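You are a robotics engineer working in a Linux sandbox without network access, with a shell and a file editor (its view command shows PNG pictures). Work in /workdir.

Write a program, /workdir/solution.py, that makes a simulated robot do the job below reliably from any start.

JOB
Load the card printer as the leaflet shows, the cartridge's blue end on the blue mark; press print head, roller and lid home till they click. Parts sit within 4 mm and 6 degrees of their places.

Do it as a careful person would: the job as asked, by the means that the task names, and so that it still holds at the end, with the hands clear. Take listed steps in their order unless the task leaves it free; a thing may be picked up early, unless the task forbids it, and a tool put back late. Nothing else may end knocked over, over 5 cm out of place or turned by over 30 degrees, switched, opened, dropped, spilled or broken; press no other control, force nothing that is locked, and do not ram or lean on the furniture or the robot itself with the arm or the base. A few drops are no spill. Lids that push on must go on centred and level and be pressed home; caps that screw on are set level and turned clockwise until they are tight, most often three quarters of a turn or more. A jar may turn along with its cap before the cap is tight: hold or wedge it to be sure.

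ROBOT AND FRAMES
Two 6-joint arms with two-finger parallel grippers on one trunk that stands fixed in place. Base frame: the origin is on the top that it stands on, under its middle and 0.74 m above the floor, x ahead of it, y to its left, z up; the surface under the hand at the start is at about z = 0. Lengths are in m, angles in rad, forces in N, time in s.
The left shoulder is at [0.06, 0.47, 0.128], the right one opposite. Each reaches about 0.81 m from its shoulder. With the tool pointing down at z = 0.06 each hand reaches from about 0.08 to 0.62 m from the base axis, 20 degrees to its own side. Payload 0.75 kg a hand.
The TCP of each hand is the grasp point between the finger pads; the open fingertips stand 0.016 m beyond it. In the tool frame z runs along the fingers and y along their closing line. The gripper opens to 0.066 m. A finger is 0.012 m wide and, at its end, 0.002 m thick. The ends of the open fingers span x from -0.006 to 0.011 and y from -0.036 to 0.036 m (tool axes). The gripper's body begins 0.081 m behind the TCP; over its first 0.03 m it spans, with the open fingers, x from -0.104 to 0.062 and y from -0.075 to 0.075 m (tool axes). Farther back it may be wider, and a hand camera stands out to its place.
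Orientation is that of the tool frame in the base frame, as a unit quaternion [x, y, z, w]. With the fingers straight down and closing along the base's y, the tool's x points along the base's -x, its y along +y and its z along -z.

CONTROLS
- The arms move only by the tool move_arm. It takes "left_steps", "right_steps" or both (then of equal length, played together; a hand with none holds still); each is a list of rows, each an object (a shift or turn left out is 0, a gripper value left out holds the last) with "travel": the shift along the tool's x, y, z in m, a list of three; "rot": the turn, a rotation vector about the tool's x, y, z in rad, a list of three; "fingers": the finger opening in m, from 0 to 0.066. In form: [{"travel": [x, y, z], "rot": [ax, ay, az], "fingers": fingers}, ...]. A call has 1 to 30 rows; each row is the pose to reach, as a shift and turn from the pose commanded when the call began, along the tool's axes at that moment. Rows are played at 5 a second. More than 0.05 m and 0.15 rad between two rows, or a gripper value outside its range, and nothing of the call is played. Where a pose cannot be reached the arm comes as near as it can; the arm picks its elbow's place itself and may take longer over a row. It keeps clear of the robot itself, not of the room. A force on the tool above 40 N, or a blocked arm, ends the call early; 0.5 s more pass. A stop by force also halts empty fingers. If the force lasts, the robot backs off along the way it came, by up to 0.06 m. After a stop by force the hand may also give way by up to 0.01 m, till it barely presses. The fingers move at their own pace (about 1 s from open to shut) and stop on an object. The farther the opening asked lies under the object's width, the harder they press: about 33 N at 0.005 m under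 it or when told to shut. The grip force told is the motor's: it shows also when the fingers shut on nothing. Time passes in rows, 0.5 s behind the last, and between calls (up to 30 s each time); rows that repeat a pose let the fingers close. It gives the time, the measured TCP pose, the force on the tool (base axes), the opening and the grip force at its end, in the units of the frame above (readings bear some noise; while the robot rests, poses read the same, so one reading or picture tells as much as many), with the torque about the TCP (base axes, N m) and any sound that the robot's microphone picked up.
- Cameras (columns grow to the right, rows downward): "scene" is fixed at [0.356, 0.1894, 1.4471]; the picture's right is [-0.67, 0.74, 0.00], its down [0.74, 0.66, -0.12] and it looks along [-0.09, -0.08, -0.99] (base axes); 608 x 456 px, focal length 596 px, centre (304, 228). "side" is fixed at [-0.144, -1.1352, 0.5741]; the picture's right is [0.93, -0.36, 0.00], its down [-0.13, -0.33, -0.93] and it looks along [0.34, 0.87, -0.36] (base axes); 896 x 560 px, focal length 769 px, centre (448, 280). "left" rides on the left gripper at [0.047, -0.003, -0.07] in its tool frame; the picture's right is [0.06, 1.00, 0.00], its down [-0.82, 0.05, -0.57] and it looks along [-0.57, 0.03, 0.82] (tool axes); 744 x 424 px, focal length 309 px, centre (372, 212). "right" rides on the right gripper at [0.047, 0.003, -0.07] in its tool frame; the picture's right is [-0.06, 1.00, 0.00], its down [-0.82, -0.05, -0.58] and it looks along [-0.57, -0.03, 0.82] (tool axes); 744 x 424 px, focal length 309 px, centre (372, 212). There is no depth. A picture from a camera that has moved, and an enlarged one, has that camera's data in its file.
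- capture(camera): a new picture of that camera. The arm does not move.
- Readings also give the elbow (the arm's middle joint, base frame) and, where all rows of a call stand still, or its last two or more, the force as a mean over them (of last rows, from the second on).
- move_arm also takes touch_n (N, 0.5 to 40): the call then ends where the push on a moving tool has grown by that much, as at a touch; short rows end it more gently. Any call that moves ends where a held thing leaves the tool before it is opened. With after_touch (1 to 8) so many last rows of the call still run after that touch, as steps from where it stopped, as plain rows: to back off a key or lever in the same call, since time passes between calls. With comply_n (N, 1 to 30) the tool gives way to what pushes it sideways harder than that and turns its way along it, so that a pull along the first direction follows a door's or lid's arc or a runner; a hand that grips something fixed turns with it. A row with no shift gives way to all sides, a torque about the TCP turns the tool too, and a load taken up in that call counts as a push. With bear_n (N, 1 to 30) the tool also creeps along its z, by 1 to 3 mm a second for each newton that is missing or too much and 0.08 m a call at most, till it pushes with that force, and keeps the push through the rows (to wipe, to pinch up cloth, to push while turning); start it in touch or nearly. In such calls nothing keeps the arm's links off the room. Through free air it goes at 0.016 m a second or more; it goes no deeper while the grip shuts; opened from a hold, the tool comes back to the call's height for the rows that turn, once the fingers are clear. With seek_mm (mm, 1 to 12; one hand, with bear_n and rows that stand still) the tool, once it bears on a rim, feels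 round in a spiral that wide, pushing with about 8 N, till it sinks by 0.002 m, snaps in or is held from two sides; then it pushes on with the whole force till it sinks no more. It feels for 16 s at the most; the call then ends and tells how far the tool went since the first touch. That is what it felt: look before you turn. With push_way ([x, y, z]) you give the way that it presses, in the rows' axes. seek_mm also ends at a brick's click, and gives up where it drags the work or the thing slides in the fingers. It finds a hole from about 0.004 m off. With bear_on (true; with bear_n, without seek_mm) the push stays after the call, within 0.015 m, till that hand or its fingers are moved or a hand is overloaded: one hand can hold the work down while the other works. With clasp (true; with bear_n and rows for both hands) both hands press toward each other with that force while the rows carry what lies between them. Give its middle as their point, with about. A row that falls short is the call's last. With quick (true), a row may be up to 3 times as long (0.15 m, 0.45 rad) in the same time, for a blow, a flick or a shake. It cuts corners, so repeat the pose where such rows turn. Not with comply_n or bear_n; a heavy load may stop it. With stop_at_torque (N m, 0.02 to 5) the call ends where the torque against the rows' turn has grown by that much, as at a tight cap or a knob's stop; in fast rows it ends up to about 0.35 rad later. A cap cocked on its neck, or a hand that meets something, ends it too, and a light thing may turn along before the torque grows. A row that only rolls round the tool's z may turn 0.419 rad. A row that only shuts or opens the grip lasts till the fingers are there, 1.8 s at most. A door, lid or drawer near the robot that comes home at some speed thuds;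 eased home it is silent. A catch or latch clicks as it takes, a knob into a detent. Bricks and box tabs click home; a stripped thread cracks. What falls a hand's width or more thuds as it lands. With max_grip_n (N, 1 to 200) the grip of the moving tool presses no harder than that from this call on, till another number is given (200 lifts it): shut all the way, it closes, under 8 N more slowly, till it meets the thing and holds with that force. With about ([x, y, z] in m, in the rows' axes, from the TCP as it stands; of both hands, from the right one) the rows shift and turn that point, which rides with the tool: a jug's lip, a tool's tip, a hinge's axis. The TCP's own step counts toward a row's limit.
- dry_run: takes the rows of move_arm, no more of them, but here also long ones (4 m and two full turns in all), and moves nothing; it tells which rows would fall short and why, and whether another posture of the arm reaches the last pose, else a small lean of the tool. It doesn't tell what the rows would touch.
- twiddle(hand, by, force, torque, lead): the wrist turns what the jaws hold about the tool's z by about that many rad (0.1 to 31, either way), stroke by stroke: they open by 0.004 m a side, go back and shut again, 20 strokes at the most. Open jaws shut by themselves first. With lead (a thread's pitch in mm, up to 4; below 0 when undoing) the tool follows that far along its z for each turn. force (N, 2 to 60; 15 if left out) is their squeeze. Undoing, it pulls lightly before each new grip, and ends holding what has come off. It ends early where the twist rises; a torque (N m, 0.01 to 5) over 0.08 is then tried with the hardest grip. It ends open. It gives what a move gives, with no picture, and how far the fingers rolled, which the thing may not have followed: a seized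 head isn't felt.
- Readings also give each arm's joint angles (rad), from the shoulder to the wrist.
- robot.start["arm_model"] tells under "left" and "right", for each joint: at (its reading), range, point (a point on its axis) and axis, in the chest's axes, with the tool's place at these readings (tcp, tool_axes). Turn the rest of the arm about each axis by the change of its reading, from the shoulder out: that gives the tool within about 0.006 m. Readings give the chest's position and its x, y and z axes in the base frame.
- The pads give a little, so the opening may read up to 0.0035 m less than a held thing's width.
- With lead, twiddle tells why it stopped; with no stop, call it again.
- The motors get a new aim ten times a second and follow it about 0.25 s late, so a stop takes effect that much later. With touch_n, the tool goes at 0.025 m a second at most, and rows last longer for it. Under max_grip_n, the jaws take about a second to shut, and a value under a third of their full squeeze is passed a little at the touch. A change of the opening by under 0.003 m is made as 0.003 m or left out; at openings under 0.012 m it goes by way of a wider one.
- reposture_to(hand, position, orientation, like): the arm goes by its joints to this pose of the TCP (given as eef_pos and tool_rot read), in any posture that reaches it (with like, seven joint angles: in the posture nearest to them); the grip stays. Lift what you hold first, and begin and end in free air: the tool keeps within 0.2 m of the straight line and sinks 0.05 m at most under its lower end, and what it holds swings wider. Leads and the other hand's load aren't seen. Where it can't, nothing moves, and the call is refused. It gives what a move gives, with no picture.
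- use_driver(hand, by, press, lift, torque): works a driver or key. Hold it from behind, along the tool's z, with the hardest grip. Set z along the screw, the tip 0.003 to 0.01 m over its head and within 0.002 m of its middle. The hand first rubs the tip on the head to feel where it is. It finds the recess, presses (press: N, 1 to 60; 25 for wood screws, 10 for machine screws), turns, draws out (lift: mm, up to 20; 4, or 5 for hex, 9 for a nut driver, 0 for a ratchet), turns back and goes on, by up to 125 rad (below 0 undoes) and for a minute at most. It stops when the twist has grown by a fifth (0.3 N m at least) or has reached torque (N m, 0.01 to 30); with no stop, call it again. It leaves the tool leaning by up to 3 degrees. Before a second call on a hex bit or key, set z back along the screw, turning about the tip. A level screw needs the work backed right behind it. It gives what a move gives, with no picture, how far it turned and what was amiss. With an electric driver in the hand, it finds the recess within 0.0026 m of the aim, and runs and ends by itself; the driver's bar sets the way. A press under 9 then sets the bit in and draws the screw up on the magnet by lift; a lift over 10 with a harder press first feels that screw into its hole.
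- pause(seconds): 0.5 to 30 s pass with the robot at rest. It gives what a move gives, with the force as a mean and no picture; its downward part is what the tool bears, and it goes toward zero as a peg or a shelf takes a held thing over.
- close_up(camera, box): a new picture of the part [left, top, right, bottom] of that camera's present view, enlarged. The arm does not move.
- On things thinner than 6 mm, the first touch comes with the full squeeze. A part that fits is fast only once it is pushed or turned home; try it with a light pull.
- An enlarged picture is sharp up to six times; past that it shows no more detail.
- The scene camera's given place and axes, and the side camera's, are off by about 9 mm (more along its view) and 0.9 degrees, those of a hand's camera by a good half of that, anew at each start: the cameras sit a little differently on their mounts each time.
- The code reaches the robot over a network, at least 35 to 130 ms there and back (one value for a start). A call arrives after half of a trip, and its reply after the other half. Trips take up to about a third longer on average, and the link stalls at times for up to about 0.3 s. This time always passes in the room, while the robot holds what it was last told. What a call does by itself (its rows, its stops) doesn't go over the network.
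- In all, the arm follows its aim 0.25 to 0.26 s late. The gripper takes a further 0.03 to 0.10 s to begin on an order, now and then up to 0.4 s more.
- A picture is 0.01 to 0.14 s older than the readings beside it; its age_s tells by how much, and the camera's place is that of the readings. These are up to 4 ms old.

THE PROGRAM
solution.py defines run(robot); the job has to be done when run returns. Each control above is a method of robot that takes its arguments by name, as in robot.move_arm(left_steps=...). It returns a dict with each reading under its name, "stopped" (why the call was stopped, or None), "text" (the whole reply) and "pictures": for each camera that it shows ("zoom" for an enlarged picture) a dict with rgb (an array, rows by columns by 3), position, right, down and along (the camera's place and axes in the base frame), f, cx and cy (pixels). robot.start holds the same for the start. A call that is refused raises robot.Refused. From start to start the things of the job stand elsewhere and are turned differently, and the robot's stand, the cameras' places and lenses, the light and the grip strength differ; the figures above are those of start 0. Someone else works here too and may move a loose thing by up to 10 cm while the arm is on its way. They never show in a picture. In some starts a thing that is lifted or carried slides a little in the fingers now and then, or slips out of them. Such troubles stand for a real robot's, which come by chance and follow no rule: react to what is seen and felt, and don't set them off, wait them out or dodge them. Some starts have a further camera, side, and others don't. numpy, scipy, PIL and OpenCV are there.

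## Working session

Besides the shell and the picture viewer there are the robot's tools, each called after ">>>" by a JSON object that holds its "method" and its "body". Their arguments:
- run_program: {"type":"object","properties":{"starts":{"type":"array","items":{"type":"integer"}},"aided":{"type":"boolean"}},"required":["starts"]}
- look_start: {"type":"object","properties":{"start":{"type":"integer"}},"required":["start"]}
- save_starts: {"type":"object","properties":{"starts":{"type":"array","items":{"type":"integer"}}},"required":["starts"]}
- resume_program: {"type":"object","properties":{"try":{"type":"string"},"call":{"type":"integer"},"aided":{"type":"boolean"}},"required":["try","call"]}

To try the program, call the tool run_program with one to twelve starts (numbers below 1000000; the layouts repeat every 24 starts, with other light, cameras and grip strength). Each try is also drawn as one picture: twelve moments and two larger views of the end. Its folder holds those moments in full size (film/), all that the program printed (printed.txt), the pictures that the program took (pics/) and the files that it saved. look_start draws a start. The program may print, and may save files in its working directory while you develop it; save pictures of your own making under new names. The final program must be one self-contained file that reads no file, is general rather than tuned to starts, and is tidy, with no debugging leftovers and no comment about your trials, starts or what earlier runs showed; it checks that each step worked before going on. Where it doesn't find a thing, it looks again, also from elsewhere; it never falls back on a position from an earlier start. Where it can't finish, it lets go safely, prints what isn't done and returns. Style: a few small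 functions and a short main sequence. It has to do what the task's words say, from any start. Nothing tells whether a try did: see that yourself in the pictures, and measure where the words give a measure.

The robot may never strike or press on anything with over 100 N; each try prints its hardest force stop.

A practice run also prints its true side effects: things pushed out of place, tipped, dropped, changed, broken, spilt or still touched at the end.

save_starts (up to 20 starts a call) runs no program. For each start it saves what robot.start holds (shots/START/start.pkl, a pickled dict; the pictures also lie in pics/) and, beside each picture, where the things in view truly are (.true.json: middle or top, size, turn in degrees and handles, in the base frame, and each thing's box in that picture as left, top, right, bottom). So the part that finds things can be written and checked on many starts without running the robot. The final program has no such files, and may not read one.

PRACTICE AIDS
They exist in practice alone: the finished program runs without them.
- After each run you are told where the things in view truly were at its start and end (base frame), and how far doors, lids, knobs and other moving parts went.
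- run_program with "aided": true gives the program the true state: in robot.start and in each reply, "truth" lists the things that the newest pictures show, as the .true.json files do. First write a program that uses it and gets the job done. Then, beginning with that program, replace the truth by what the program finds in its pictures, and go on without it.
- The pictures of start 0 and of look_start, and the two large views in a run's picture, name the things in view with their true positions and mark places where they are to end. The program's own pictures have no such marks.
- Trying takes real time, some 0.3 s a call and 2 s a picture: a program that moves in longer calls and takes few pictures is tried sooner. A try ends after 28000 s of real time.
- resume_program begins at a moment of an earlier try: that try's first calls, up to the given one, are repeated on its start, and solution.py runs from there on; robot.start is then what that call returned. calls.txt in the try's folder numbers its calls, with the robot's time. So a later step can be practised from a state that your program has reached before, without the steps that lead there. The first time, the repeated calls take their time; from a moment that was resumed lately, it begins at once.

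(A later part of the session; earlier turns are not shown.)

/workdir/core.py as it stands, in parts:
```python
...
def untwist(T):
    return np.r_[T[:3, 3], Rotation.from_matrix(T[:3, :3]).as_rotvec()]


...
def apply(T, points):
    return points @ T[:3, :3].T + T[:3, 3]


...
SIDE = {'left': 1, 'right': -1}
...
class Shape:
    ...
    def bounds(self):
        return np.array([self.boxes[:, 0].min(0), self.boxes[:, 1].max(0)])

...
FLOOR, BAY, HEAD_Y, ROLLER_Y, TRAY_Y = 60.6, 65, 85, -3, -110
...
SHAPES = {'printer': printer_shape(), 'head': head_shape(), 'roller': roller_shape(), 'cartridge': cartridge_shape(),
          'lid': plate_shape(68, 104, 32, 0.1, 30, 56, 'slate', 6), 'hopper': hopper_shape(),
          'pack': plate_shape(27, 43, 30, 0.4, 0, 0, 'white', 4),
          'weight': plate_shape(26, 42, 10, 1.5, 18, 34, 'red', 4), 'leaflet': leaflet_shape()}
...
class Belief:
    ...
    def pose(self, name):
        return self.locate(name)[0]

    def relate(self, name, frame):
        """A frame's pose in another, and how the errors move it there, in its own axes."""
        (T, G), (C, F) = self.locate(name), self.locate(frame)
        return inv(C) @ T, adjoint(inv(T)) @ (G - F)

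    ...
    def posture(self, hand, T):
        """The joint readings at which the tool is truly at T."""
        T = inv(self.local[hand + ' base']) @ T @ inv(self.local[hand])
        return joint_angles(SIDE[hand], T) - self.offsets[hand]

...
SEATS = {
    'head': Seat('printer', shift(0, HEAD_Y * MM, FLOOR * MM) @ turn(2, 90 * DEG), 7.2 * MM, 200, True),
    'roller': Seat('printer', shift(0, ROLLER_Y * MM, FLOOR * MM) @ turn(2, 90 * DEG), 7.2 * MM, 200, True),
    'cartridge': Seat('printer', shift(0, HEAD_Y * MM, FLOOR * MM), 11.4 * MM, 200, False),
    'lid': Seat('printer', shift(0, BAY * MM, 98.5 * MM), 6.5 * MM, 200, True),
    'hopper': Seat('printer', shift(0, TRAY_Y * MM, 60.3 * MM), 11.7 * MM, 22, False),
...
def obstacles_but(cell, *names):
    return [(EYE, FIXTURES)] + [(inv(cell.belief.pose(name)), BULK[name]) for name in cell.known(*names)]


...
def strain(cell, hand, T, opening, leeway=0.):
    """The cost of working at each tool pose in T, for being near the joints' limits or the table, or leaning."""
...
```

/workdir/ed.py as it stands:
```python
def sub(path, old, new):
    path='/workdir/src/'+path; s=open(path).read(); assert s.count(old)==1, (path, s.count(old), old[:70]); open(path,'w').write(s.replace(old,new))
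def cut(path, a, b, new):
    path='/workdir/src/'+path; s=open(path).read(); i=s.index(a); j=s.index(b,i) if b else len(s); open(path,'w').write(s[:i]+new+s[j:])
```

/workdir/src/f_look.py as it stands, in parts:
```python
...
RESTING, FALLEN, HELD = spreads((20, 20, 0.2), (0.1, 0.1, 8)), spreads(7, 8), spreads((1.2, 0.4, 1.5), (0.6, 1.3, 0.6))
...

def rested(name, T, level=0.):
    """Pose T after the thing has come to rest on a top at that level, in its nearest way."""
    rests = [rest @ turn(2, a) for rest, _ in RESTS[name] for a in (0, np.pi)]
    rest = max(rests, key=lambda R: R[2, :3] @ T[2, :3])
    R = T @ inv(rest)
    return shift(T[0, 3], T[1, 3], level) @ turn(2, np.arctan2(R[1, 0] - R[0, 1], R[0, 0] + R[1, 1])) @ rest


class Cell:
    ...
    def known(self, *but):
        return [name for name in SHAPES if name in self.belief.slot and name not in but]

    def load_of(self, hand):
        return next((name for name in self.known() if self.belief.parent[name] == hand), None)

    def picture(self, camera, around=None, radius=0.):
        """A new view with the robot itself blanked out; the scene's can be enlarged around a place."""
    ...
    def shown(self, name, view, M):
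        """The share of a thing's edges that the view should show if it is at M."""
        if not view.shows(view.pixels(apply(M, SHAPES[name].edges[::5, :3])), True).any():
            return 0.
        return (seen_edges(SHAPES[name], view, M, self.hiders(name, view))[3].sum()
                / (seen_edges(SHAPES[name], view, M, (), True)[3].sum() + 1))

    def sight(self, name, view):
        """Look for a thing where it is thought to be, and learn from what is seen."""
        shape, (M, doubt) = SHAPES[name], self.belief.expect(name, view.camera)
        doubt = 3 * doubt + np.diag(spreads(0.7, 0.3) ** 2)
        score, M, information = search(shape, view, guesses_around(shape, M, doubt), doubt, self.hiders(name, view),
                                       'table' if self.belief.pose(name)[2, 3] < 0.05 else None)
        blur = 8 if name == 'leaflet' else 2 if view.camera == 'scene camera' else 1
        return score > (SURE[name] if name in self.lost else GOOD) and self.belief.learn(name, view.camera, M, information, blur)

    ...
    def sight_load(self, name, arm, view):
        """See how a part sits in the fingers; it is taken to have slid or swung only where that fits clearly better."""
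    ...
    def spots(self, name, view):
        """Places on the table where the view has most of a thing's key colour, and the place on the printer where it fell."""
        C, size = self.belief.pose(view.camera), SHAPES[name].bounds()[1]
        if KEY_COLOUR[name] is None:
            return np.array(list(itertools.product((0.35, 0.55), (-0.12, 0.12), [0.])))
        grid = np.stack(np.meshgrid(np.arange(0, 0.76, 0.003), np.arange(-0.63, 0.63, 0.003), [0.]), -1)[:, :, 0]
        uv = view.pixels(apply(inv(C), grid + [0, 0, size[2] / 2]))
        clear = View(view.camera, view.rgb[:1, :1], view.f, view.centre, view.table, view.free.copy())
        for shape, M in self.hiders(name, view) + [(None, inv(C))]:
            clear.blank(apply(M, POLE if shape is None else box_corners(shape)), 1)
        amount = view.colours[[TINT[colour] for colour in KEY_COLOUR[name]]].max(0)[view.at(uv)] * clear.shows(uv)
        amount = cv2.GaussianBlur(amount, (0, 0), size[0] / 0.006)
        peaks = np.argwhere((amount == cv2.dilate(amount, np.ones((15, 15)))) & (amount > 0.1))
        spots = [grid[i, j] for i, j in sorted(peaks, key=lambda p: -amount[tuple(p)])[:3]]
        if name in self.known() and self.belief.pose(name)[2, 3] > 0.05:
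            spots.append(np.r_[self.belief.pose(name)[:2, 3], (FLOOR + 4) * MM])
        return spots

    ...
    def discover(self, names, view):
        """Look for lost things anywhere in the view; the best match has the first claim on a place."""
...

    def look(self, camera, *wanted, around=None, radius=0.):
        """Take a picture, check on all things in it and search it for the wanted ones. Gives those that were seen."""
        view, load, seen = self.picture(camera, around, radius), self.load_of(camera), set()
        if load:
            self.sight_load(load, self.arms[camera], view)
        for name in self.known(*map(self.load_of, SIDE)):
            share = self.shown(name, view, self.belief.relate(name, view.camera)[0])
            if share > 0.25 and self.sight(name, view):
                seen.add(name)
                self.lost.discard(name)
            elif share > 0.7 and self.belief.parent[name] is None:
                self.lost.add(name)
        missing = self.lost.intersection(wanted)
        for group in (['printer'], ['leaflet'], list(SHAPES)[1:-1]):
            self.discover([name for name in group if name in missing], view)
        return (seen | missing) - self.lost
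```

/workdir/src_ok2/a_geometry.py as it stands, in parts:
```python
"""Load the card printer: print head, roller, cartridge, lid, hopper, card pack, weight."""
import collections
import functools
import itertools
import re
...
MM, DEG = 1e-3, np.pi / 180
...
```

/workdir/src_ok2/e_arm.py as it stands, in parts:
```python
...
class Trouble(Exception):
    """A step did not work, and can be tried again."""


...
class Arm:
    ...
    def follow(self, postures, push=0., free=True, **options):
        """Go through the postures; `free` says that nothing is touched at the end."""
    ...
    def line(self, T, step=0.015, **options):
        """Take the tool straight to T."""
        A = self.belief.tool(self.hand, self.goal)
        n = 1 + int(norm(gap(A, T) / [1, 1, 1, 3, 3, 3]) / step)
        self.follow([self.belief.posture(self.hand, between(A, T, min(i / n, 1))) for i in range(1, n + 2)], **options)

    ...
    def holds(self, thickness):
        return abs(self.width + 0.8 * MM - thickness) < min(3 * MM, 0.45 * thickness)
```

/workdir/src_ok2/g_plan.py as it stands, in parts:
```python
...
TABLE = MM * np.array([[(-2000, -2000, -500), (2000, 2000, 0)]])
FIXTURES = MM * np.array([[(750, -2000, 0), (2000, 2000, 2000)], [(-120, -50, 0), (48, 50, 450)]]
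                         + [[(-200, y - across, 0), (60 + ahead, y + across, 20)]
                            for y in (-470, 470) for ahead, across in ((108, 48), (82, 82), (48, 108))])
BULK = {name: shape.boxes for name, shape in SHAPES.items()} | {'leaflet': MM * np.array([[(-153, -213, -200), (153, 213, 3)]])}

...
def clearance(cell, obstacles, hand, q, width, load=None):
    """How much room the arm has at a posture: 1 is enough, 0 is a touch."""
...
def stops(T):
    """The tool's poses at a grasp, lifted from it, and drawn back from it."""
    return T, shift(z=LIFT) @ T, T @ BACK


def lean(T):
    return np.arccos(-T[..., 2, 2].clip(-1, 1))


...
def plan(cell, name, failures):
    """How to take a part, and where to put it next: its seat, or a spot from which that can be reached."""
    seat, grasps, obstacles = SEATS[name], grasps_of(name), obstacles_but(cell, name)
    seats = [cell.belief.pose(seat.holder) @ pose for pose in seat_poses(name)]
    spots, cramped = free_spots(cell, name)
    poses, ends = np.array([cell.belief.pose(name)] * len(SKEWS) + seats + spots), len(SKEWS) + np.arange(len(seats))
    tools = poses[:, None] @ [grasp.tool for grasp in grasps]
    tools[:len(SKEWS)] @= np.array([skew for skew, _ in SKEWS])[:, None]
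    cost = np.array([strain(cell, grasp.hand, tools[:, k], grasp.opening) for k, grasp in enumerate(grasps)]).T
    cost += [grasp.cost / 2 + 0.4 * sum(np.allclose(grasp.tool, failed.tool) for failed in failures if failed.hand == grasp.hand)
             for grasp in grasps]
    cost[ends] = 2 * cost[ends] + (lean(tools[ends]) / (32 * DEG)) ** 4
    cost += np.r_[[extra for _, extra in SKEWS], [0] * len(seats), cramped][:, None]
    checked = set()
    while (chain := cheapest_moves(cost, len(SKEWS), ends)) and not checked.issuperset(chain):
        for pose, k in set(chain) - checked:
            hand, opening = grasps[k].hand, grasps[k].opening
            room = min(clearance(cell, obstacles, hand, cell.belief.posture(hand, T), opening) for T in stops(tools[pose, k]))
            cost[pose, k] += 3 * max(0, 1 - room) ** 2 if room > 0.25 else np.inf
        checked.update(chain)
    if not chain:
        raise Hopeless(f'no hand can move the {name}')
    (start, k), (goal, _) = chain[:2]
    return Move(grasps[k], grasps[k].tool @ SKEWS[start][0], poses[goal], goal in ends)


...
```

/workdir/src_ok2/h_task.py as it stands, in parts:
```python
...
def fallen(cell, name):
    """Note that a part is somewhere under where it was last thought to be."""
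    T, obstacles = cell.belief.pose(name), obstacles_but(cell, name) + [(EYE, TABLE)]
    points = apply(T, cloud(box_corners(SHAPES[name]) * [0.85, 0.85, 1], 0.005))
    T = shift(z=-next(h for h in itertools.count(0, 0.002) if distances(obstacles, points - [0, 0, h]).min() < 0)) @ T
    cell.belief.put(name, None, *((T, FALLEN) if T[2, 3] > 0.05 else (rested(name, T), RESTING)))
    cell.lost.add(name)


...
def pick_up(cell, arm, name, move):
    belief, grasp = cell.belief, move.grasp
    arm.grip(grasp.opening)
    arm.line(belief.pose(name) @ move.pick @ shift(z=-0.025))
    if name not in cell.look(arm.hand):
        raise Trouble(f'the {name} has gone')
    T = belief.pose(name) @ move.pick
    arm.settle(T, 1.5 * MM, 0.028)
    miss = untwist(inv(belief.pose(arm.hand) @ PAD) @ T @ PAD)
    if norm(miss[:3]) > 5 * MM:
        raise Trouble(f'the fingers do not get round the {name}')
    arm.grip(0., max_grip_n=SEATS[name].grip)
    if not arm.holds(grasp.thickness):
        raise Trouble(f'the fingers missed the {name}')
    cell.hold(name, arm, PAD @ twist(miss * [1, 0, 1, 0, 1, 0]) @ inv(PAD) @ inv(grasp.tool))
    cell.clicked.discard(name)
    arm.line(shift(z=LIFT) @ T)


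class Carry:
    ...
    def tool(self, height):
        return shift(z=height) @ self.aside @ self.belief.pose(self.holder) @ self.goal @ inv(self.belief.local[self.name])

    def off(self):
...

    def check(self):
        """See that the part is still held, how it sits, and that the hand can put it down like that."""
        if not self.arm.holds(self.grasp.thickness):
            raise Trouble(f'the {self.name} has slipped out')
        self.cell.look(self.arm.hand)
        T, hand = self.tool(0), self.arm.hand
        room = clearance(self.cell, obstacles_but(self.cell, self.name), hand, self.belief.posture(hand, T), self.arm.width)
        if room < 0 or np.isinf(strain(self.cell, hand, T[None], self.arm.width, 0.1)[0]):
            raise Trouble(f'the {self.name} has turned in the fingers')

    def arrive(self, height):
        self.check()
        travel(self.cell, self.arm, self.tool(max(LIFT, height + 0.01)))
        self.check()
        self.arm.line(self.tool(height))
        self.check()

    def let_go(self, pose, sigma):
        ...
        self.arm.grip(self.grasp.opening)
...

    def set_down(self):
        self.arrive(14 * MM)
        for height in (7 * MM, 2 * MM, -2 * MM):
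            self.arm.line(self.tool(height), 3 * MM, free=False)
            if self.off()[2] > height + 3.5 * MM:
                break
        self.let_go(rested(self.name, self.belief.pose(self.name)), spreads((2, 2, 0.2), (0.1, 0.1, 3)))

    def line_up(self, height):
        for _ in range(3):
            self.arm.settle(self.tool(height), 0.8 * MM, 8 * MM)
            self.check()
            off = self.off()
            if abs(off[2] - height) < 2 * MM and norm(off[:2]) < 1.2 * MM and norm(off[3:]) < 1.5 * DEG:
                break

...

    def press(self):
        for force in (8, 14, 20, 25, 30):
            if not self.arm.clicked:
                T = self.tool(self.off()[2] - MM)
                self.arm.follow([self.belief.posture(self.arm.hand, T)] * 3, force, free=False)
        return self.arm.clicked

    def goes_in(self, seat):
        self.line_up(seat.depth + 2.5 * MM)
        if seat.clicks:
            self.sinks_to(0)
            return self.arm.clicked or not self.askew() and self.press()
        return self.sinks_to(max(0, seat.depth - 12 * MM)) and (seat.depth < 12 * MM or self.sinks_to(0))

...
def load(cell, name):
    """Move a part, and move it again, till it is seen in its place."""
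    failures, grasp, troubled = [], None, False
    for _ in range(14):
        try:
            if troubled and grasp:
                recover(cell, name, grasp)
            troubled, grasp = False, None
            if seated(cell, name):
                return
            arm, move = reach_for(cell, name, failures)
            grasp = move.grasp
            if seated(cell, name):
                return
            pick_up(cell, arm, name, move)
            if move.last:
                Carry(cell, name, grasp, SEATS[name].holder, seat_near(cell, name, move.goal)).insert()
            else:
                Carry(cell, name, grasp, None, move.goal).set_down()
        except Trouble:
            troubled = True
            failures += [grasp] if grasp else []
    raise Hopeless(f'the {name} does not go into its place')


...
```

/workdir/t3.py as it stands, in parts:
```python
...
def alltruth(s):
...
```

```bash
cd /workdir && cp -r src src_pre6 && cat > e1.py <<'EOF'
from ed import *
sub('a_geometry.py','import collections\n','import collections\nimport contextlib\n')
# arm bases
cut('g_plan.py',"FIXTURES = ","BULK = ",'''FIXTURES = MM * np.array([[(750, -2000, 0), (2000, 2000, 2000)], [(-120, -50, 0), (48, 50, 450)]]
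                         + [[(60 - z.real, y - z.imag, 0), (60 + z.real, y + z.imag, 86)]
                            for y in (-470, 470) for z in 124 * np.exp(1j * DEG * np.arange(9, 90, 9))])
''')
sub('g_plan.py',"""            hand, opening = grasps[k].hand, grasps[k].opening
            room = min(clearance(cell, obstacles, hand, cell.belief.posture(hand, T), opening) for T in stops(tools[pose, k]))
""","""            room = room_to_work(cell, obstacles, grasps[k], tools[pose, k])
""")
sub('g_plan.py',"def lean(T):",'''def room_to_work(cell, obstacles, grasp, T):
    """The least clearance while a hand comes to tool pose T, grips and lifts."""
    return min(clearance(cell, obstacles, grasp.hand, cell.belief.posture(grasp.hand, V), width)
               for V, width in zip((T, *stops(T)), (grasp.thickness, grasp.opening, grasp.thickness, grasp.opening)))


def lean(T):''')
sub('g_plan.py',"""    cost += [grasp.cost / 2 + 0.4 * sum(np.allclose(grasp.tool, failed.tool) for failed in failures if failed.hand == grasp.hand)
             for grasp in grasps]
""","""    for failed, blame in failures:
        cost += [blame * (grasp.hand == failed.hand and np.allclose(grasp.tool, failed.tool)) for grasp in grasps]
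    cost += [grasp.cost / 2 for grasp in grasps]
""")
EOF
python3 e1.py && export OMP_NUM_THREADS=1 && python3 d1.py | head -40
```

```text
[('every row is in reach', 529), ("left hand would fall short: row N (row N: the arm would meet the robot's body; short by N m and N rad; no clear posture reaches the last pose from here)", 98), ("left hand would fall short: row N (row N: the arm would meet the robot's body; short by N m and N rad; no clear posture reaches the last pose from here; it does with the tool turned by [N, N, N] rad about the base axes)", 45), ('left hand would fall short: row N, N (row N: joint N at its end (N is at the shoulder); short by N m and N rad; another posture of the arm reaches the last pose)', 34), ("left hand would fall short: row N (row N: the arm would meet the robot's body; short by N m and N rad; no clear posture reaches the last pose from here; it does with the tool turned by [-N, N, N] rad about the base axes)", 33), ("right hand would fall short: row N (row N: the arm would meet the robot's body; short by N m and N rad; no clear posture reaches the last pose from here)", 31), ('left hand would fall short: row N, N, N (row N: joint N at its end (N is at the shoulder); short by N m and N rad; another posture of the arm reaches the last pose)', 20), ("left hand would fall short: row N (row N: the arm would meet the robot's body; short by N m and N rad; no clear posture reaches the last pose from here; it does with the tool turned by [-N, N, -N] rad about the base axes)", 15)]
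803 274
-9 0 354 274
0 0.25 29 0
0.25 0.5 34 0
0.5 1 77 0
1 1.5 94 0
1.5 2 64 0
2 3 151 0
3 99 0 0
```

```bash
cd /workdir && grep -h -A1 "^.[0-9]*. PLAN.*seat" runs/01[89]_*/trace.txt | head -0; for d in runs/018_* runs/019_*; do awk '/PLAN.*seat/{n=$3; f=1; next} f&&/ look/{print n, $0; f=0}' $d/trace.txt; done | awk '{n=$1; ok=($0~/ pri[0-9]/)?"ok":($0~/ pri!/)?"bad":"none"; h=($0~/ hop[0-9]/)?"H":""; c[n" "ok h]++} END{for(k in c) print k,c[k]}' | sort; grep -h "pri!" runs/01[89]_*/trace.txt | wc -l; grep -h " pri[0-9]" runs/01[89]_*/trace.txt | wc -l;  grep -h "pri!" runs/01[89]_*/trace.txt | cut -c1-150 | head -30
```

```text
cartridge ok 9
cartridge okH 3
head ok 12
head okH 2
hopper none 5
hopper noneH 8
lid none 1
lid ok 11
lid okH 3
pack noneH 16
roller ok 8
roller okH 6
weight noneH 15
0
312
```

```bash
cd /workdir && for d in runs/018_start{0,1,3,4} runs/019_start{7,9}; do echo $d; awk '/PLAN hopper.*seat/{f=1} /SEATED hopper/{f=0} f' $d/trace.txt | grep -v "touch push 0.0\|  grip [1-9]" | cut -c1-175 | tail -16; done
```

```text
runs/018_start0
runs/018_start1
[305]  look72 right hop57/1 
[305] PICK_UP
[308]  look73 right hop53/0 
[309]   settle (-0.5 0.7 0.5 -0.0 -0.4 0.1) 1 calls
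[311]   grip 0 -> 2.2 23.7N
[312] INSERT
[313]  look74 right H:hop48/1  inhand (-0.2 -0.1 0.2 0.3 0.2 0.2) ERR (-6 -1 -1) tilt 0/0
[316]  look75 right H:hop62/1  inhand (-0.0 0.2 -0.7 0.1 0.5 0.1) off (2.0 -2.2 65.2 -0.3 -0.0 -0.2) true (2 -1 63) -90 1 ERR (-7 -1 -2) tilt 1/0
[318]  look76 right H:hop63/1  inhand (-0.1 0.2 -0.5 0.2 0.5 0.2) off (1.4 0.0 24.5 0.3 0.1 -0.6) true (1 1 23) -90 1 ERR (-7 -1 -1) tilt 1/0
[322]   settle (0.1 0.4 0.0 0.0 0.1 -0.1) 4 calls
[323]  look77 right H:hop68/1  inhand (-0.1 0.2 -0.4 0.1 0.5 0.2) off (0.3 0.4 14.6 0.2 -0.1 -0.1) true (0 1 13) -90 0 ERR (-7 -1 -1) tilt 0/0
[323]   line_up -> None off (0.3 0.4 14.6 0.2 -0.1 -0.1)
[325]  look78 right H:hop62/1  inhand (-0.2 0.0 -0.2 0.0 0.3 0.3) off (0.5 -1.1 0.0 -0.1 -0.1 -0.2) true (0 0 -1) -90 0 ERR (-7 -1 -1) tilt 0/0
[325]   sinks_to -> True off (0.5 -1.1 0.0 -0.1 -0.1 -0.2)
[325] LET_GO
[329]  look79 right hop65/1 
runs/018_start3
runs/018_start4
runs/019_start7
[313]  look78 right hop51/0 
[315]   settle (0.9 0.8 -0.8 -0.1 -0.2 0.2) 2 calls
[317]   grip 0 -> 2.2 18.7N
[318] INSERT
[319]  look79 right H:hop42/3  inhand (0.1 0.0 -2.2 0.1 0.1 -0.0) ERR (2 2 0) tilt 0/1
[321]  look80 right H:hop58/4  inhand (0.2 0.1 -2.6 -0.1 0.3 -0.1) off (2.7 -1.2 64.1 -0.7 0.0 -0.1) true (2 -1 63) 90 1 ERR (0 2 -1) tilt 1/1
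[323]  look81 right H:hop61/3  inhand (0.1 0.1 -2.1 -0.4 0.4 -0.0) off (0.1 0.3 24.7 -0.1 0.2 -0.1) true (0 0 24) 90 0 ERR (1 2 -0) tilt 0/0
[324]   settle (0.3 0.0 -0.2 0.1 -0.0 -0.2) 1 calls
[325]  look82 right H:hop63/0  inhand (3.9 0.0 -1.1 -0.4 -5.7 0.0) off (0.0 0.4 13.3 0.2 6.2 -0.3) true (0 0 13) 90 0 ERR (-2 2 0) tilt 0/6
[327]   settle (-0.3 -0.1 -0.2 0.1 -0.1 0.1) 2 calls
[328]  look83 right H:hop63/0  inhand (3.9 0.1 -1.2 -0.3 -5.7 0.0) off (-0.4 0.0 14.2 0.1 -0.0 0.1) true (-4 0 14) 90 6 ERR (-2 2 0) tilt 6/0
[328]   line_up -> None off (-0.4 0.0 14.2 0.1 -0.0 0.1)
[330]  look84 right H:hop53/7  inhand (3.3 -0.2 1.1 0.5 -5.9 -0.8) off (0.6 -0.9 1.0 0.7 -0.1 0.9) true (-3 -1 5) 91 7 ERR (-2 3 5) tilt 7/1
[330]   sinks_to -> True off (0.6 -0.9 1.0 0.7 -0.1 0.9)
[330] LET_GO
[334]  look85 right hop64/1 
runs/019_start9
[289]  look69 right hop53/1 
[289] PICK_UP
[292]  look70 right hop49/1 
[294]   settle (-0.2 -1.1 0.0 -0.0 -0.1 0.0) 2 calls
[296]   grip 0 -> 2.0 29.1N
[297] INSERT
[298]  look71 right H:hop45/1  inhand (-0.4 -0.0 -1.1 0.1 -0.0 0.1) ERR (3 7 -0) tilt 0/0
[301]  look72 right H:hop59/1 pac45/0  inhand (-0.2 0.1 -1.3 0.1 0.3 0.0) off (3.1 -2.0 63.2 -0.1 -0.3 -0.4) true (3 -2 62) -90 0 ERR (2 8 -1) tilt 0/0
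[303]  look73 right H:hop63/1 pac!33/1  inhand (-0.2 0.1 -1.4 0.0 0.3 0.1) off (1.0 -0.5 26.0 0.3 -0.1 -0.3) true (1 0 25) -90 0 ERR (1 8 -1) tilt 0/0
[307]   settle (0.1 0.0 -0.2 -0.1 0.1 0.0) 4 calls
[308]  look74 right H:hop64/1  inhand (-0.2 0.1 -1.3 0.1 0.3 0.1) off (-0.2 0.0 14.2 -0.1 0.1 0.1) true (0 0 13) -90 0 ERR (2 8 -1) tilt 0/0
[308]   line_up -> None off (-0.2 0.0 14.2 -0.1 0.1 0.1)
[310]  look75 right H:hop59/1  inhand (-0.4 0.0 -1.2 0.2 -0.2 0.2) off (0.0 -0.7 0.2 0.3 0.5 -0.2) true (1 0 -1) -90 0 ERR (2 8 -1) tilt 0/0
[310]   sinks_to -> True off (0.0 -0.7 0.2 0.3 0.5 -0.2)
[310] LET_GO
[314]  look76 right hop61/1 awk: fatal: cannot open file `runs/018_start0/trace.txt' for reading: No such file or directory
awk: fatal: cannot open file `runs/018_start3/trace.txt' for reading: No such file or directory
awk: fatal: cannot open file `runs/018_start4/trace.txt' for reading: No such file or directory
```

```bash
cd /workdir && cat > e1.py <<'EOF'
from ed import *
cut('f_look.py',"    def look(self",None,'''    def check_on(self, name, view):
        """Whether a thing is seen where it is thought to be; it is lost if it should show clearly and doesn't."""
        share = self.shown(name, view, self.belief.relate(name, view.camera)[0]) * (3 if name == 'printer' else 1)
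        if share > 0.25 and self.sight(name, view):
            self.lost.discard(name)
            return True
        if share > 0.7 and self.belief.parent[name] is None:
            self.lost.add(name)
        return False

    def look(self, camera, *wanted):
        """Take a picture, check on all things in it and search it for the wanted ones. Gives those that were seen."""
        view, load = self.picture(camera), self.load_of(camera)
        if load:
            self.sight_load(load, self.arms[camera], view)
        astray = [name for name in self.known() if name in self.lost.intersection(wanted, SEATS) and on_table(self.belief.pose(name))]
        seen = {name for name in self.known(*astray, *map(self.load_of, SIDE)) if self.check_on(name, view)}
        missing = self.lost.intersection(wanted)
        for group in (['printer'], ['leaflet'], SEATS):
            self.discover([name for name in group if name in missing], view)
        return (seen | missing) - self.lost
''')
sub('f_look.py',"def rested(",'''def on_table(T):
    return T[2, 3] < 0.05


def rested(''')
sub('f_look.py',"'table' if self.belief.pose(name)[2, 3] < 0.05 else None)","'table' if on_table(self.belief.pose(name)) else None)")
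sub('f_look.py',"""        if name in self.known() and self.belief.pose(name)[2, 3] > 0.05:
            spots.append(np.r_[self.belief.pose(name)[:2, 3], (FLOOR + 4) * MM])
""","""        if name in self.known():
            last = self.belief.pose(name)
            middle = np.r_[apply(last, SHAPES[name].bounds().mean(0))[:2], 0 if on_table(last) else (FLOOR + 4) * MM]
            spots += [middle] if all(norm(middle - spot) > 0.01 for spot in spots) else []
""")
sub('f_look.py','"""Places on the table where the view has most of a thing\'s key colour, and the place on the printer where it fell."""','"""Places on the table where the view has most of a thing\'s key colour, and the place where it was last."""')
sub('h_task.py',"((T, FALLEN) if T[2, 3] > 0.05 else (rested(name, T), RESTING))","((rested(name, T), RESTING) if on_table(T) else (T, FALLEN))")
sub('e_arm.py','''    """A step did not work, and can be tried again."""
''','''    """A step did not work, and can be tried again; `blame` is how much that speaks against the grasp."""

    def __init__(self, what, blame=1.):
        super().__init__(what)
        self.blame = blame
''')
sub('h_task.py',"raise Trouble(f'the {name} has gone')","raise Trouble(f'the {name} has gone', 0.3)")
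cut('h_task.py',"    def check(self)","    def arrive",'''    def check(self):
        """See that the part is still held, how it sits, and that the hand can put it down like that."""
        cell, arm = self.cell, self.arm
        if not arm.holds(self.grasp.thickness):
            raise Trouble(f'the {self.name} has slipped out', 0.15)
        cell.look(arm.hand)
        if self.holder and 'printer' in cell.lost:
            raise Trouble('the printer is not where it was seen', 0)
        if norm(untwist(self.belief.local[self.name] @ self.grasp.tool)[3:]) > 5 * DEG:
            T = self.tool(0)
            room = clearance(cell, obstacles_but(cell, self.name), arm.hand, self.belief.posture(arm.hand, T), arm.width)
            if room < 0 or np.isinf(strain(cell, arm.hand, T[None], arm.width, 0.1)[0]):
                raise Trouble(f'the {self.name} has turned in the fingers', 0.5)

''')
cut('h_task.py',"    def set_down(self)","    def line_up",'''    def set_down(self):
        """Lower the part till the table holds the hand back, let go, and see how it has come to rest."""
        self.arrive(16 * MM)
        for height in np.arange(6, -15, -4) * MM:
            self.arm.line(self.tool(height), 3 * MM, free=False)
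            if self.off()[2] > height + (3.5 if height > 0 else 2) * MM:
                break
        self.let_go(rested(self.name, self.belief.pose(self.name)), RESTING)
        self.cell.lost.add(self.name)
        self.cell.look(self.arm.hand, self.name)

''')
cut('h_task.py',"    def press(self)","    def goes_in",'''    def press(self):
        """Push down harder and harder till it clicks, or the robot stops the push."""
        with contextlib.suppress(Trouble):
            for force in (8, 14, 20, 25, 30, 35, 40):
                if not self.arm.clicked:
                    T = self.tool(self.off()[2] - MM)
                    self.arm.follow([self.belief.posture(self.arm.hand, T)] * 3, force, free=False)
        return self.arm.clicked

''')
sub('h_task.py',"self.line_up(seat.depth + 2.5 * MM)","self.line_up(seat.depth + 4 * MM)")
sub('h_task.py',"""        except Trouble:
            troubled = True
            failures += [grasp] if grasp else []
""","""        except Trouble as trouble:
            troubled = True
            failures += [(grasp, trouble.blame)] if grasp else []
""")
EOF
python3 e1.py && python3 build.py && export OMP_NUM_THREADS=1 && (python3 t5.py 0 1 2 3 4 5 > a.txt & python3 t5.py 6 7 8 9 10 11 > b.txt; wait; cat a.txt b.txt | grep -v "weight\|  lid")
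```

```text
START 0
  head      | l60 0d s0.0 r0.7 > [0.41 0.48] 0d s0.0 r2.0 3s | l28 50d s0.8 r2.0 > [0.41 0.48] 40d s0.5 r2.0 1s | l12 0d s0.0 r2.0 >  0d s0.0 r0.9 1s
  roller    | l28 0d s0.0 r1.3 > [0.53 0.48] 0d s0.0 r2.0 1s | l28 50d s0.8 r2.0 > [0.53 0.48] 40d s0.5 r1.8 1s | l28 10d s0.0 r2.0 >  10d s0.2 r2.0 0s
  cartridge | l12 0d s0.0 r2.0 >  0d s0.0 r2.0 0s
  hopper    | r3 0d s0.0 r1.1 >  0d s0.0 r2.0 0s
  pack      | l54 0d s0.4 r1.5 > [0.13 0.08] 0d s0.0 r1.3 4s | r54 0d s0.8 r0.8 >  0d s0.0 r0.7 1s
START 1
  head      | l28 30d s1.3 r0.9 > [0.53 0.48] 60d s1.2 r1.4 1s | l12 10d s0.0 r2.0 >  10d s0.2 r0.8 1s
  roller    | r28 0d s0.0 r1.7 > [ 0.33 -0.36] 0d s0.0 r2.0 3s | r28 50d s0.8 r1.3 > [ 0.29 -0.48] 40d s0.5 r2.0 1s | r28 10d s0.1 r2.0 >  10d s0.0 r1.0 0s
  cartridge | l34 10d s0.0 r2.0 >  10d s0.2 r2.0 0s
  hopper    | r3 0d s0.0 r1.0 >  0d s0.0 r2.0 0s
  pack      | l54 0d s0.2 r2.0 > [ 0.17 -0.04] 0d s0.0 r1.9 1s | r54 0d s0.0 r1.9 >  0d s0.0 r0.7 1s
START 2
  head      | l28 30d s0.6 r1.9 > [0.53 0.48] 60d s1.2 r1.3 1s | l12 0d s0.0 r2.0 >  0d s0.0 r0.9 1s
  roller    | l28 0d s0.1 r1.8 > [0.53 0.48] 0d s0.0 r2.0 2s | l28 50d s0.8 r2.0 > [ 0.13 -0.  ] 40d s0.5 r1.3 1s | r28 10d s0.1 r0.9 >  10d s0.1 r1.0 0s
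  cartridge | l34 10d s0.0 r1.4 >  10d s0.0 r2.0 0s
  hopper    | r3 0d s0.0 r1.2 >  0d s0.0 r2.0 0s
  pack      | l54 0d s0.0 r2.0 > [ 0.17 -0.  ] 0d s0.0 r1.9 1s | r54 0d s0.0 r1.9 >  0d s0.0 r0.7 1s
START 3
  head      | l28 50d s1.5 r0.8 > [0.13 0.2 ] 40d s0.5 r1.0 1s | l12 0d s0.0 r2.0 >  0d s0.0 r0.9 1s
  roller    | l28 50d s0.8 r2.0 > [0.13 0.2 ] 40d s0.5 r1.3 1s | l28 10d s0.0 r2.0 >  10d s0.1 r2.0 0s
  cartridge | l34 0d s0.1 r2.0 >  0d s0.0 r2.0 0s
  hopper    | r3 0d s0.0 r1.9 >  0d s0.0 r2.0 0s
  pack      | l54 0d s0.0 r2.0 > [ 0.17 -0.  ] 0d s0.0 r2.0 1s | r54 0d s0.0 r2.0 >  0d s0.0 r0.7 1s
START 4
  head      | l29 10d s0.0 r1.4 > [0.53 0.48] 10d s0.0 r2.0 1s | l28 50d s0.8 r1.5 > [0.53 0.48] 40d s0.5 r1.3 1s | l12 10d s0.0 r2.0 >  10d s0.0 r0.8 1s
  roller    | r28 0d s0.0 r0.9 > [ 0.53 -0.4 ] 0d s0.0 r1.0 2s | r28 50d s0.8 r1.1 > [ 0.53 -0.4 ] 40d s0.5 r1.0 1s | r28 0d s0.0 r2.0 >  0d s0.0 r1.5 0s
  cartridge | l12 10d s0.0 r1.4 >  10d s0.1 r2.0 0s
  hopper    | r3 0d s0.0 r2.0 >  0d s0.0 r2.0 0s
  pack      | l54 0d s0.0 r2.0 > [ 0.13 -0.04] 0d s0.0 r0.7 3s | r54 0d s0.0 r0.7 >  0d s0.0 r0.7 1s
START 5
  head      | l29 0d s0.0 r1.8 > [0.53 0.48] 0d s0.0 r2.0 1s | l28 50d s0.8 r1.2 > [0.53 0.48] 40d s0.5 r1.8 1s | l12 10d s0.0 r2.0 >  10d s0.2 r0.8 1s
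  roller    | l28 0d s0.0 r1.1 > [0.53 0.48] 0d s0.0 r2.0 3s | l28 50d s0.8 r2.0 > [ 0.13 -0.04] 40d s0.5 r1.6 1s | r28 10d s0.0 r0.9 >  10d s0.0 r1.0 1s
  cartridge | l34 10d s0.0 r2.0 >  10d s0.2 r2.0 0s
  hopper    | r3 0d s0.0 r2.0 >  0d s0.0 r2.0 0s
  pack      | l54 0d s0.2 r2.0 > [0.17 0.04] 0d s0.0 r1.9 1s | r54 0d s0.0 r1.9 >  0d s0.0 r0.7 1s
START 6
  head      | l29 0d s0.0 r2.0 > [0.53 0.48] 0d s0.0 r2.0 1s | l28 50d s0.8 r1.7 > [0.53 0.48] 40d s0.5 r1.6 1s | l12 10d s0.0 r2.0 >  10d s0.2 r0.8 1s
  roller    | l28 0d s0.0 r1.5 > [0.13 0.16] 0d s0.0 r2.0 2s | r28 30d s0.3 r1.2 > [ 0.53 -0.48] 60d s1.1 r2.0 1s | r28 10d s0.0 r2.0 >  10d s0.0 r1.0 1s
  cartridge | l34 10d s0.0 r2.0 >  10d s0.2 r2.0 0s
  hopper    | r3 0d s0.0 r1.2 >  0d s0.0 r2.0 0s
  pack      | l54 0d s0.0 r2.0 > [ 0.17 -0.  ] 0d s0.0 r2.0 2s | r54 0d s0.0 r1.9 >  0d s0.0 r0.7 1s
START 7
  head      | l29 10d s0.4 r1.0 > [0.41 0.48] 10d s0.0 r2.0 1s | l28 50d s0.8 r2.0 > [0.41 0.48] 40d s0.5 r2.0 1s | l12 0d s0.0 r2.0 >  0d s0.0 r0.9 1s
  roller    | l28SKEW 16d s0.5 r0.7 > [0.41 0.48] 10d s0.0 r2.0 2s | l28 50d s0.8 r2.0 > [0.41 0.48] 40d s0.5 r2.0 1s | l28 10d s0.0 r2.0 >  10d s0.1 r2.0 0s
  cartridge | l12 0d s0.0 r2.0 >  0d s0.0 r2.0 0s
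  hopper    | r3 0d s0.0 r2.0 >  0d s0.0 r2.0 0s
  pack      | l54 0d s0.0 r2.0 > [ 0.17 -0.  ] 0d s0.0 r2.0 1s | r54 0d s0.0 r2.0 >  0d s0.0 r0.7 1s
START 8
  head      | r14SKEW 16d s0.3 r0.6 > [ 0.13 -0.28] 10d s0.1 r2.0 6s | r28 40d s0.8 r2.0 > [ 0.21 -0.28] 50d s0.9 r0.7 1s | r28 20d s0.2 r1.5 >  20d s0.2 r1.3 0s
  roller    | l28 10d s0.0 r1.0 > [0.33 0.48] 10d s0.0 r2.0 3s | l28 40d s0.6 r2.0 > [0.13 0.04] 50d s0.8 r0.8 2s | r28 0d s0.0 r0.7 >  0d s0.1 r1.5 1s
  cartridge | l34 20d s0.1 r2.0 >  20d s0.1 r2.0 0s
  hopper    | r3 0d s0.0 r2.0 >  0d s0.0 r2.0 0s
  pack      | l54 10d s0.1 r1.3 > [ 0.17 -0.04] 10d s0.0 r1.6 1s | r54 0d s0.0 r1.9 >  0d s0.0 r0.7 1s
START 9
  head      | l28 20d s0.1 r1.8 > [0.53 0.48] 20d s0.1 r2.0 2s | l28 50d s0.8 r2.0 > [0.53 0.48] 40d s0.5 r2.0 1s | l12 0d s0.0 r2.0 >  0d s0.0 r0.9 0s
  roller    | l28 10d s0.7 r1.0 > [0.53 0.48] 10d s0.0 r2.0 1s | l28 50d s0.8 r2.0 > [ 0.13 -0.04] 40d s0.5 r1.3 1s | r28 10d s0.0 r0.9 >  10d s0.1 r1.0 0s
  cartridge | l34 10d s0.0 r2.0 >  10d s0.0 r2.0 0s
  hopper    | r3 0d s0.0 r2.0 >  0d s0.0 r2.0 0s
  pack      | l54 0d s0.0 r2.0 > [ 0.17 -0.04] 0d s0.0 r1.9 1s | r54 0d s0.0 r1.9 >  0d s0.0 r0.7 1s
START 10
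  head      | l29 0d s0.0 r1.3 > [0.53 0.48] 0d s0.0 r2.0 1s | l28 50d s0.8 r1.8 > [0.53 0.48] 40d s0.5 r1.5 1s | l12 0d s0.0 r2.0 >  0d s0.0 r0.9 1s
  roller    | l28 40d s0.5 r0.9 > [0.53 0.48] 50d s1.4 r2.0 1s | l28 10d s0.0 r2.0 >  10d s0.1 r2.0 0s
  cartridge | l12 0d s0.0 r2.0 >  0d s0.0 r2.0 0s
  hopper    | r3 0d s0.0 r1.2 >  0d s0.0 r2.0 0s
  pack      | l54 30d s0.8 r1.0 > [ 0.17 -0.12] 30d s0.3 r1.1 2s | r54 0d s0.0 r1.9 >  0d s0.0 r0.7 1s
START 11
  head      | l28 30d s0.7 r1.2 > [0.53 0.48] 60d s1.2 r1.3 1s | l12 10d s0.0 r2.0 >  10d s0.2 r0.8 1s
  roller    | l28 0d s0.0 r1.0 > [0.53 0.48] 0d s0.0 r2.0 1s | l28 50d s0.8 r2.0 > [ 0.13 -0.16] 40d s0.5 r1.3 1s | r28 10d s0.0 r2.0 >  10d s0.0 r1.0 0s
  cartridge | l34 10d s0.0 r1.6 >  10d s0.2 r2.0 0s
  hopper    | r3 0d s0.1 r2.0 >  0d s0.0 r2.0 0s
  pack      | l54 0d s0.0 r2.0 > [ 0.17 -0.  ] 0d s0.0 r2.0 1s | r54 0d s0.0 r1.9 >  0d s0.0 r0.7 1s
```

```bash
cd /workdir && for d in runs/017_* runs/018_* runs/019_*; do grep -H -B7 "TROUBLE.*\(left the\|slipped\|lost\|leaves\|held\)" $d/trace.txt | grep "PLAN\|PICK_UP\|INSERT\|SET_DOWN\|TROUBLE\|grip 0" | sed 's/trace.txt//' | cut -c1-170; done | head -90
```

```text
runs/017_start0/-[28] PLAN head left 28  lean 10>10 (0.42 0.11) > (0.41 0.48) t=44.2
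runs/017_start0/-[32] PICK_UP
runs/017_start0/:[39] TROUBLE in follow : the left arm was stopped: stopped in row 3 (left hand): the held thing left the tool; the commanded pose is now the measured one
runs/017_start3/-[485]   grip 0 -> 53.8 9.7N
runs/017_start3/-[487] INSERT
runs/017_start3/:[488] TROUBLE in follow : the right arm was stopped: stopped in row 17 (right hand): the held thing left the tool; the commanded pose is now the measured
runs/017_start8/-[177]   grip 0 -> 33.4 26.0N
runs/017_start8/:[178] TROUBLE in follow : the left arm was stopped: stopped in row 6 (left hand): the held thing left the tool; the commanded pose is now the measured on
runs/019_start10/-[87]   grip 0 -> 11.0 25.2N
runs/019_start10/-[88] INSERT
runs/019_start10/:[90] TROUBLE in follow : the left arm was stopped: stopped in row 17 (left hand): the held thing left the tool; the commanded pose is now the measured o
runs/019_start10/-[120] PICK_UP
runs/019_start10/-[127]   grip 0 -> 27.0 24.9N
runs/019_start10/:[128] TROUBLE in follow : the left arm was stopped: stopped in row 6 (left hand): the held thing left the tool; the commanded pose is now the measured o
runs/019_start10/-[149]   grip 0 -> 11.0 25.1N
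runs/019_start10/-[150] INSERT
runs/019_start10/:[152] TROUBLE in follow : the left arm was stopped: stopped in row 4 (left hand): the held thing left the tool; the commanded pose is now the measured o
runs/019_start10/-[514]   grip 0 -> 11.5 25.9N
runs/019_start10/-[515] INSERT
runs/019_start10/:[517] TROUBLE in follow : the right arm was stopped: stopped in row 5 (right hand): the held thing left the tool; the commanded pose is now the measured
runs/019_start10/-[529] PICK_UP
runs/019_start10/-[535]   grip 0 -> 11.5 25.1N
runs/019_start10/:[536] TROUBLE in follow : the right arm was stopped: stopped in row 6 (right hand): the held thing left the tool; the commanded pose is now the measured
runs/019_start5/-[406] PICK_UP
runs/019_start5/-[411]   grip 0 -> 53.8 18.4N
runs/019_start5/:[412] TROUBLE in follow : the right arm was stopped: stopped in row 6 (right hand): the held thing left the tool; the commanded pose is now the measured 
runs/019_start8/-[251]   grip 0 -> 11.4 26.0N
runs/019_start8/-[252] INSERT
runs/019_start8/:[254] TROUBLE in follow : the right arm was stopped: stopped in row 4 (right hand): the held thing left the tool; the commanded pose is now the measured 
runs/019_start8/-[414] PICK_UP
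runs/019_start8/-[420]   grip 0 -> 11.5 25.9N
runs/019_start8/:[421] TROUBLE in follow : the right arm was stopped: stopped in row 5 (right hand): the held thing left the tool; the commanded pose is now the measured 
```

```bash
cd /workdir && cat t3.py | head -40; python3 - <<'EOF'
from t3 import *
for s in range(12):
    TR=alltruth(s)
    print(s,' '.join(f'{n[:3]}({T[0,3]:.2f},{T[1,3]:.2f})' for n,T in sorted(TR.items())), 'leaf yaw',np.round(np.arctan2(TR['leaflet'][1,0],TR['leaflet'][0,0])/DEG) if 'leaflet' in TR else '')
EOF
```

```text
from dev import *
import core
class Fake:
    def __init__(s,st): s.start=st; s.pic=None
    def capture(s,camera): return {'pictures':s.pic or s.start['pictures']}
def alltruth(s):
    import glob; seen={}
    for f in glob.glob(f'shots/{s}/pics/*.true.json'):
        for t in json.load(open(f))['things']: seen[t['name']]=t
    return truth(seen.values())
def err(n,T,TR):
    c=shift(*SHAPES[n].bounds().mean(0)); e=min((gap(TR[n]@c,T@turn(2,a)@c) for a in ((0,) if n in('cartridge','printer','leaflet') else (0,np.pi))),key=lambda e:norm(e[3:])); return e*U
os_=core.search; last=[]
def srch(*a,**k):
    r=os_(*a,**k); last.append(round(float(r[0]),2)); return r
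core.search=srch
if __name__=='__main__':
  for s in map(int,sys.argv[1:]):
    st=pickle.load(open(f'shots/{s}/start.pkl','rb')); TR=alltruth(s); c=Cell(Fake(st)); t=time.time(); v=c.picture('scene'); out=''
    im=None
    for n in KEY_COLOUR:
        last.clear(); ok=c.discover(n,v)
        e=err(n,c.belief.pose(n),TR) if ok and n in TR and n!='leaflet' else np.zeros(6)
        out+=f' {n[:4]}:{"" if ok else "MISS"}{last[-1] if ok else ""}/{sorted(last[:-1] if ok else last)[::-1][:2]} {norm(e[:3]):.0f}mm {norm(e[3:]):.0f}d'.replace('0.','.').replace(', ',',')
        if ok: im=draw(n,v,c.belief.relate(n,v.camera)[0],im,2,others=c.hiders(n,v))
    print(s,f'{time.time()-t:.0f}s',out); cv2.imwrite(f'/tmp/sc{s}.png',im[...,::-1])
0 car(0.35,0.27) hea(0.43,0.10) hop(0.16,-0.16) lea(0.56,0.01) lid(0.33,-0.34) pac(0.26,0.38) pri(0.30,-0.01) rol(0.54,0.32) wei(0.12,0.23) leaf yaw 4.0
1 car(0.41,0.23) hea(0.17,0.13) hop(0.19,-0.20) lea(0.60,-0.04) lid(0.49,-0.39) pac(0.17,0.27) pri(0.35,-0.07) rol(0.17,-0.04) wei(0.32,0.39) leaf yaw 3.0
2 car(0.42,0.22) hea(0.32,0.28) hop(0.11,-0.14) lea(0.61,-0.01) lid(0.40,-0.40) pac(0.36,0.45) pri(0.35,-0.01) rol(0.22,0.23) wei(0.61,0.31) leaf yaw -2.0
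3 car(0.56,0.34) hea(0.18,0.33) hop(0.12,-0.07) lea(0.63,0.04) lid(0.44,-0.35) pac(0.39,0.30) pri(0.35,0.04) rol(0.60,0.43) wei(0.49,0.11) leaf yaw 0.0
4 car(0.54,0.22) hea(0.18,0.15) hop(0.13,-0.12) lea(0.55,-0.09) lid(0.39,-0.47) pac(0.38,0.41) pri(0.30,-0.07) rol(0.13,0.03) wei(0.26,0.21) leaf yaw 1.0
5 car(0.30,0.20) hea(0.18,-0.01) hop(0.17,-0.17) lea(0.56,0.07) lid(0.27,-0.40) pac(0.26,0.33) pri(0.35,-0.07) rol(0.17,0.15) wei(0.40,0.27) leaf yaw -4.0
6 car(0.41,0.22) hea(0.15,0.21) hop(0.16,-0.06) lea(0.57,-0.12) lid(0.33,-0.40) pac(0.34,0.38) pri(0.35,-0.07) rol(0.20,0.11) wei(0.27,0.21) leaf yaw -1.0
7 car(0.34,0.32) hea(0.28,0.52) hop(0.18,-0.15) lid(0.42,-0.33) pac(0.52,0.39) pri(0.35,0.04) rol(0.18,0.34) wei(0.11,0.17) leaf yaw 
8 car(0.38,0.21) hea(0.47,-0.07) hop(0.17,-0.12) lea(0.62,-0.04) lid(0.40,-0.39) pac(0.20,0.20) pri(0.35,-0.07) rol(0.13,0.04) wei(0.40,0.33) leaf yaw 0.0
9 car(0.40,0.28) hea(0.25,0.12) hop(0.18,-0.20) lea(0.61,0.01) lid(0.43,-0.38) pac(0.14,0.20) pri(0.35,-0.01) rol(0.16,0.30) wei(0.40,0.41) leaf yaw 0.0
10 car(0.17,0.24) hea(0.55,0.31) hop(0.18,-0.09) lea(0.61,0.03) lid(0.46,-0.33) pac(0.22,0.47) pri(0.35,0.04) rol(0.31,0.41) wei(0.39,0.29) leaf yaw 1.0
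11 car(0.45,0.22) hea(0.62,0.34) hop(0.22,-0.34) lea(0.62,-0.07) lid(0.54,-0.42) pac(0.37,0.41) pri(0.35,-0.07) rol(0.19,0.16) wei(0.29,0.27) leaf yaw 1.0
```

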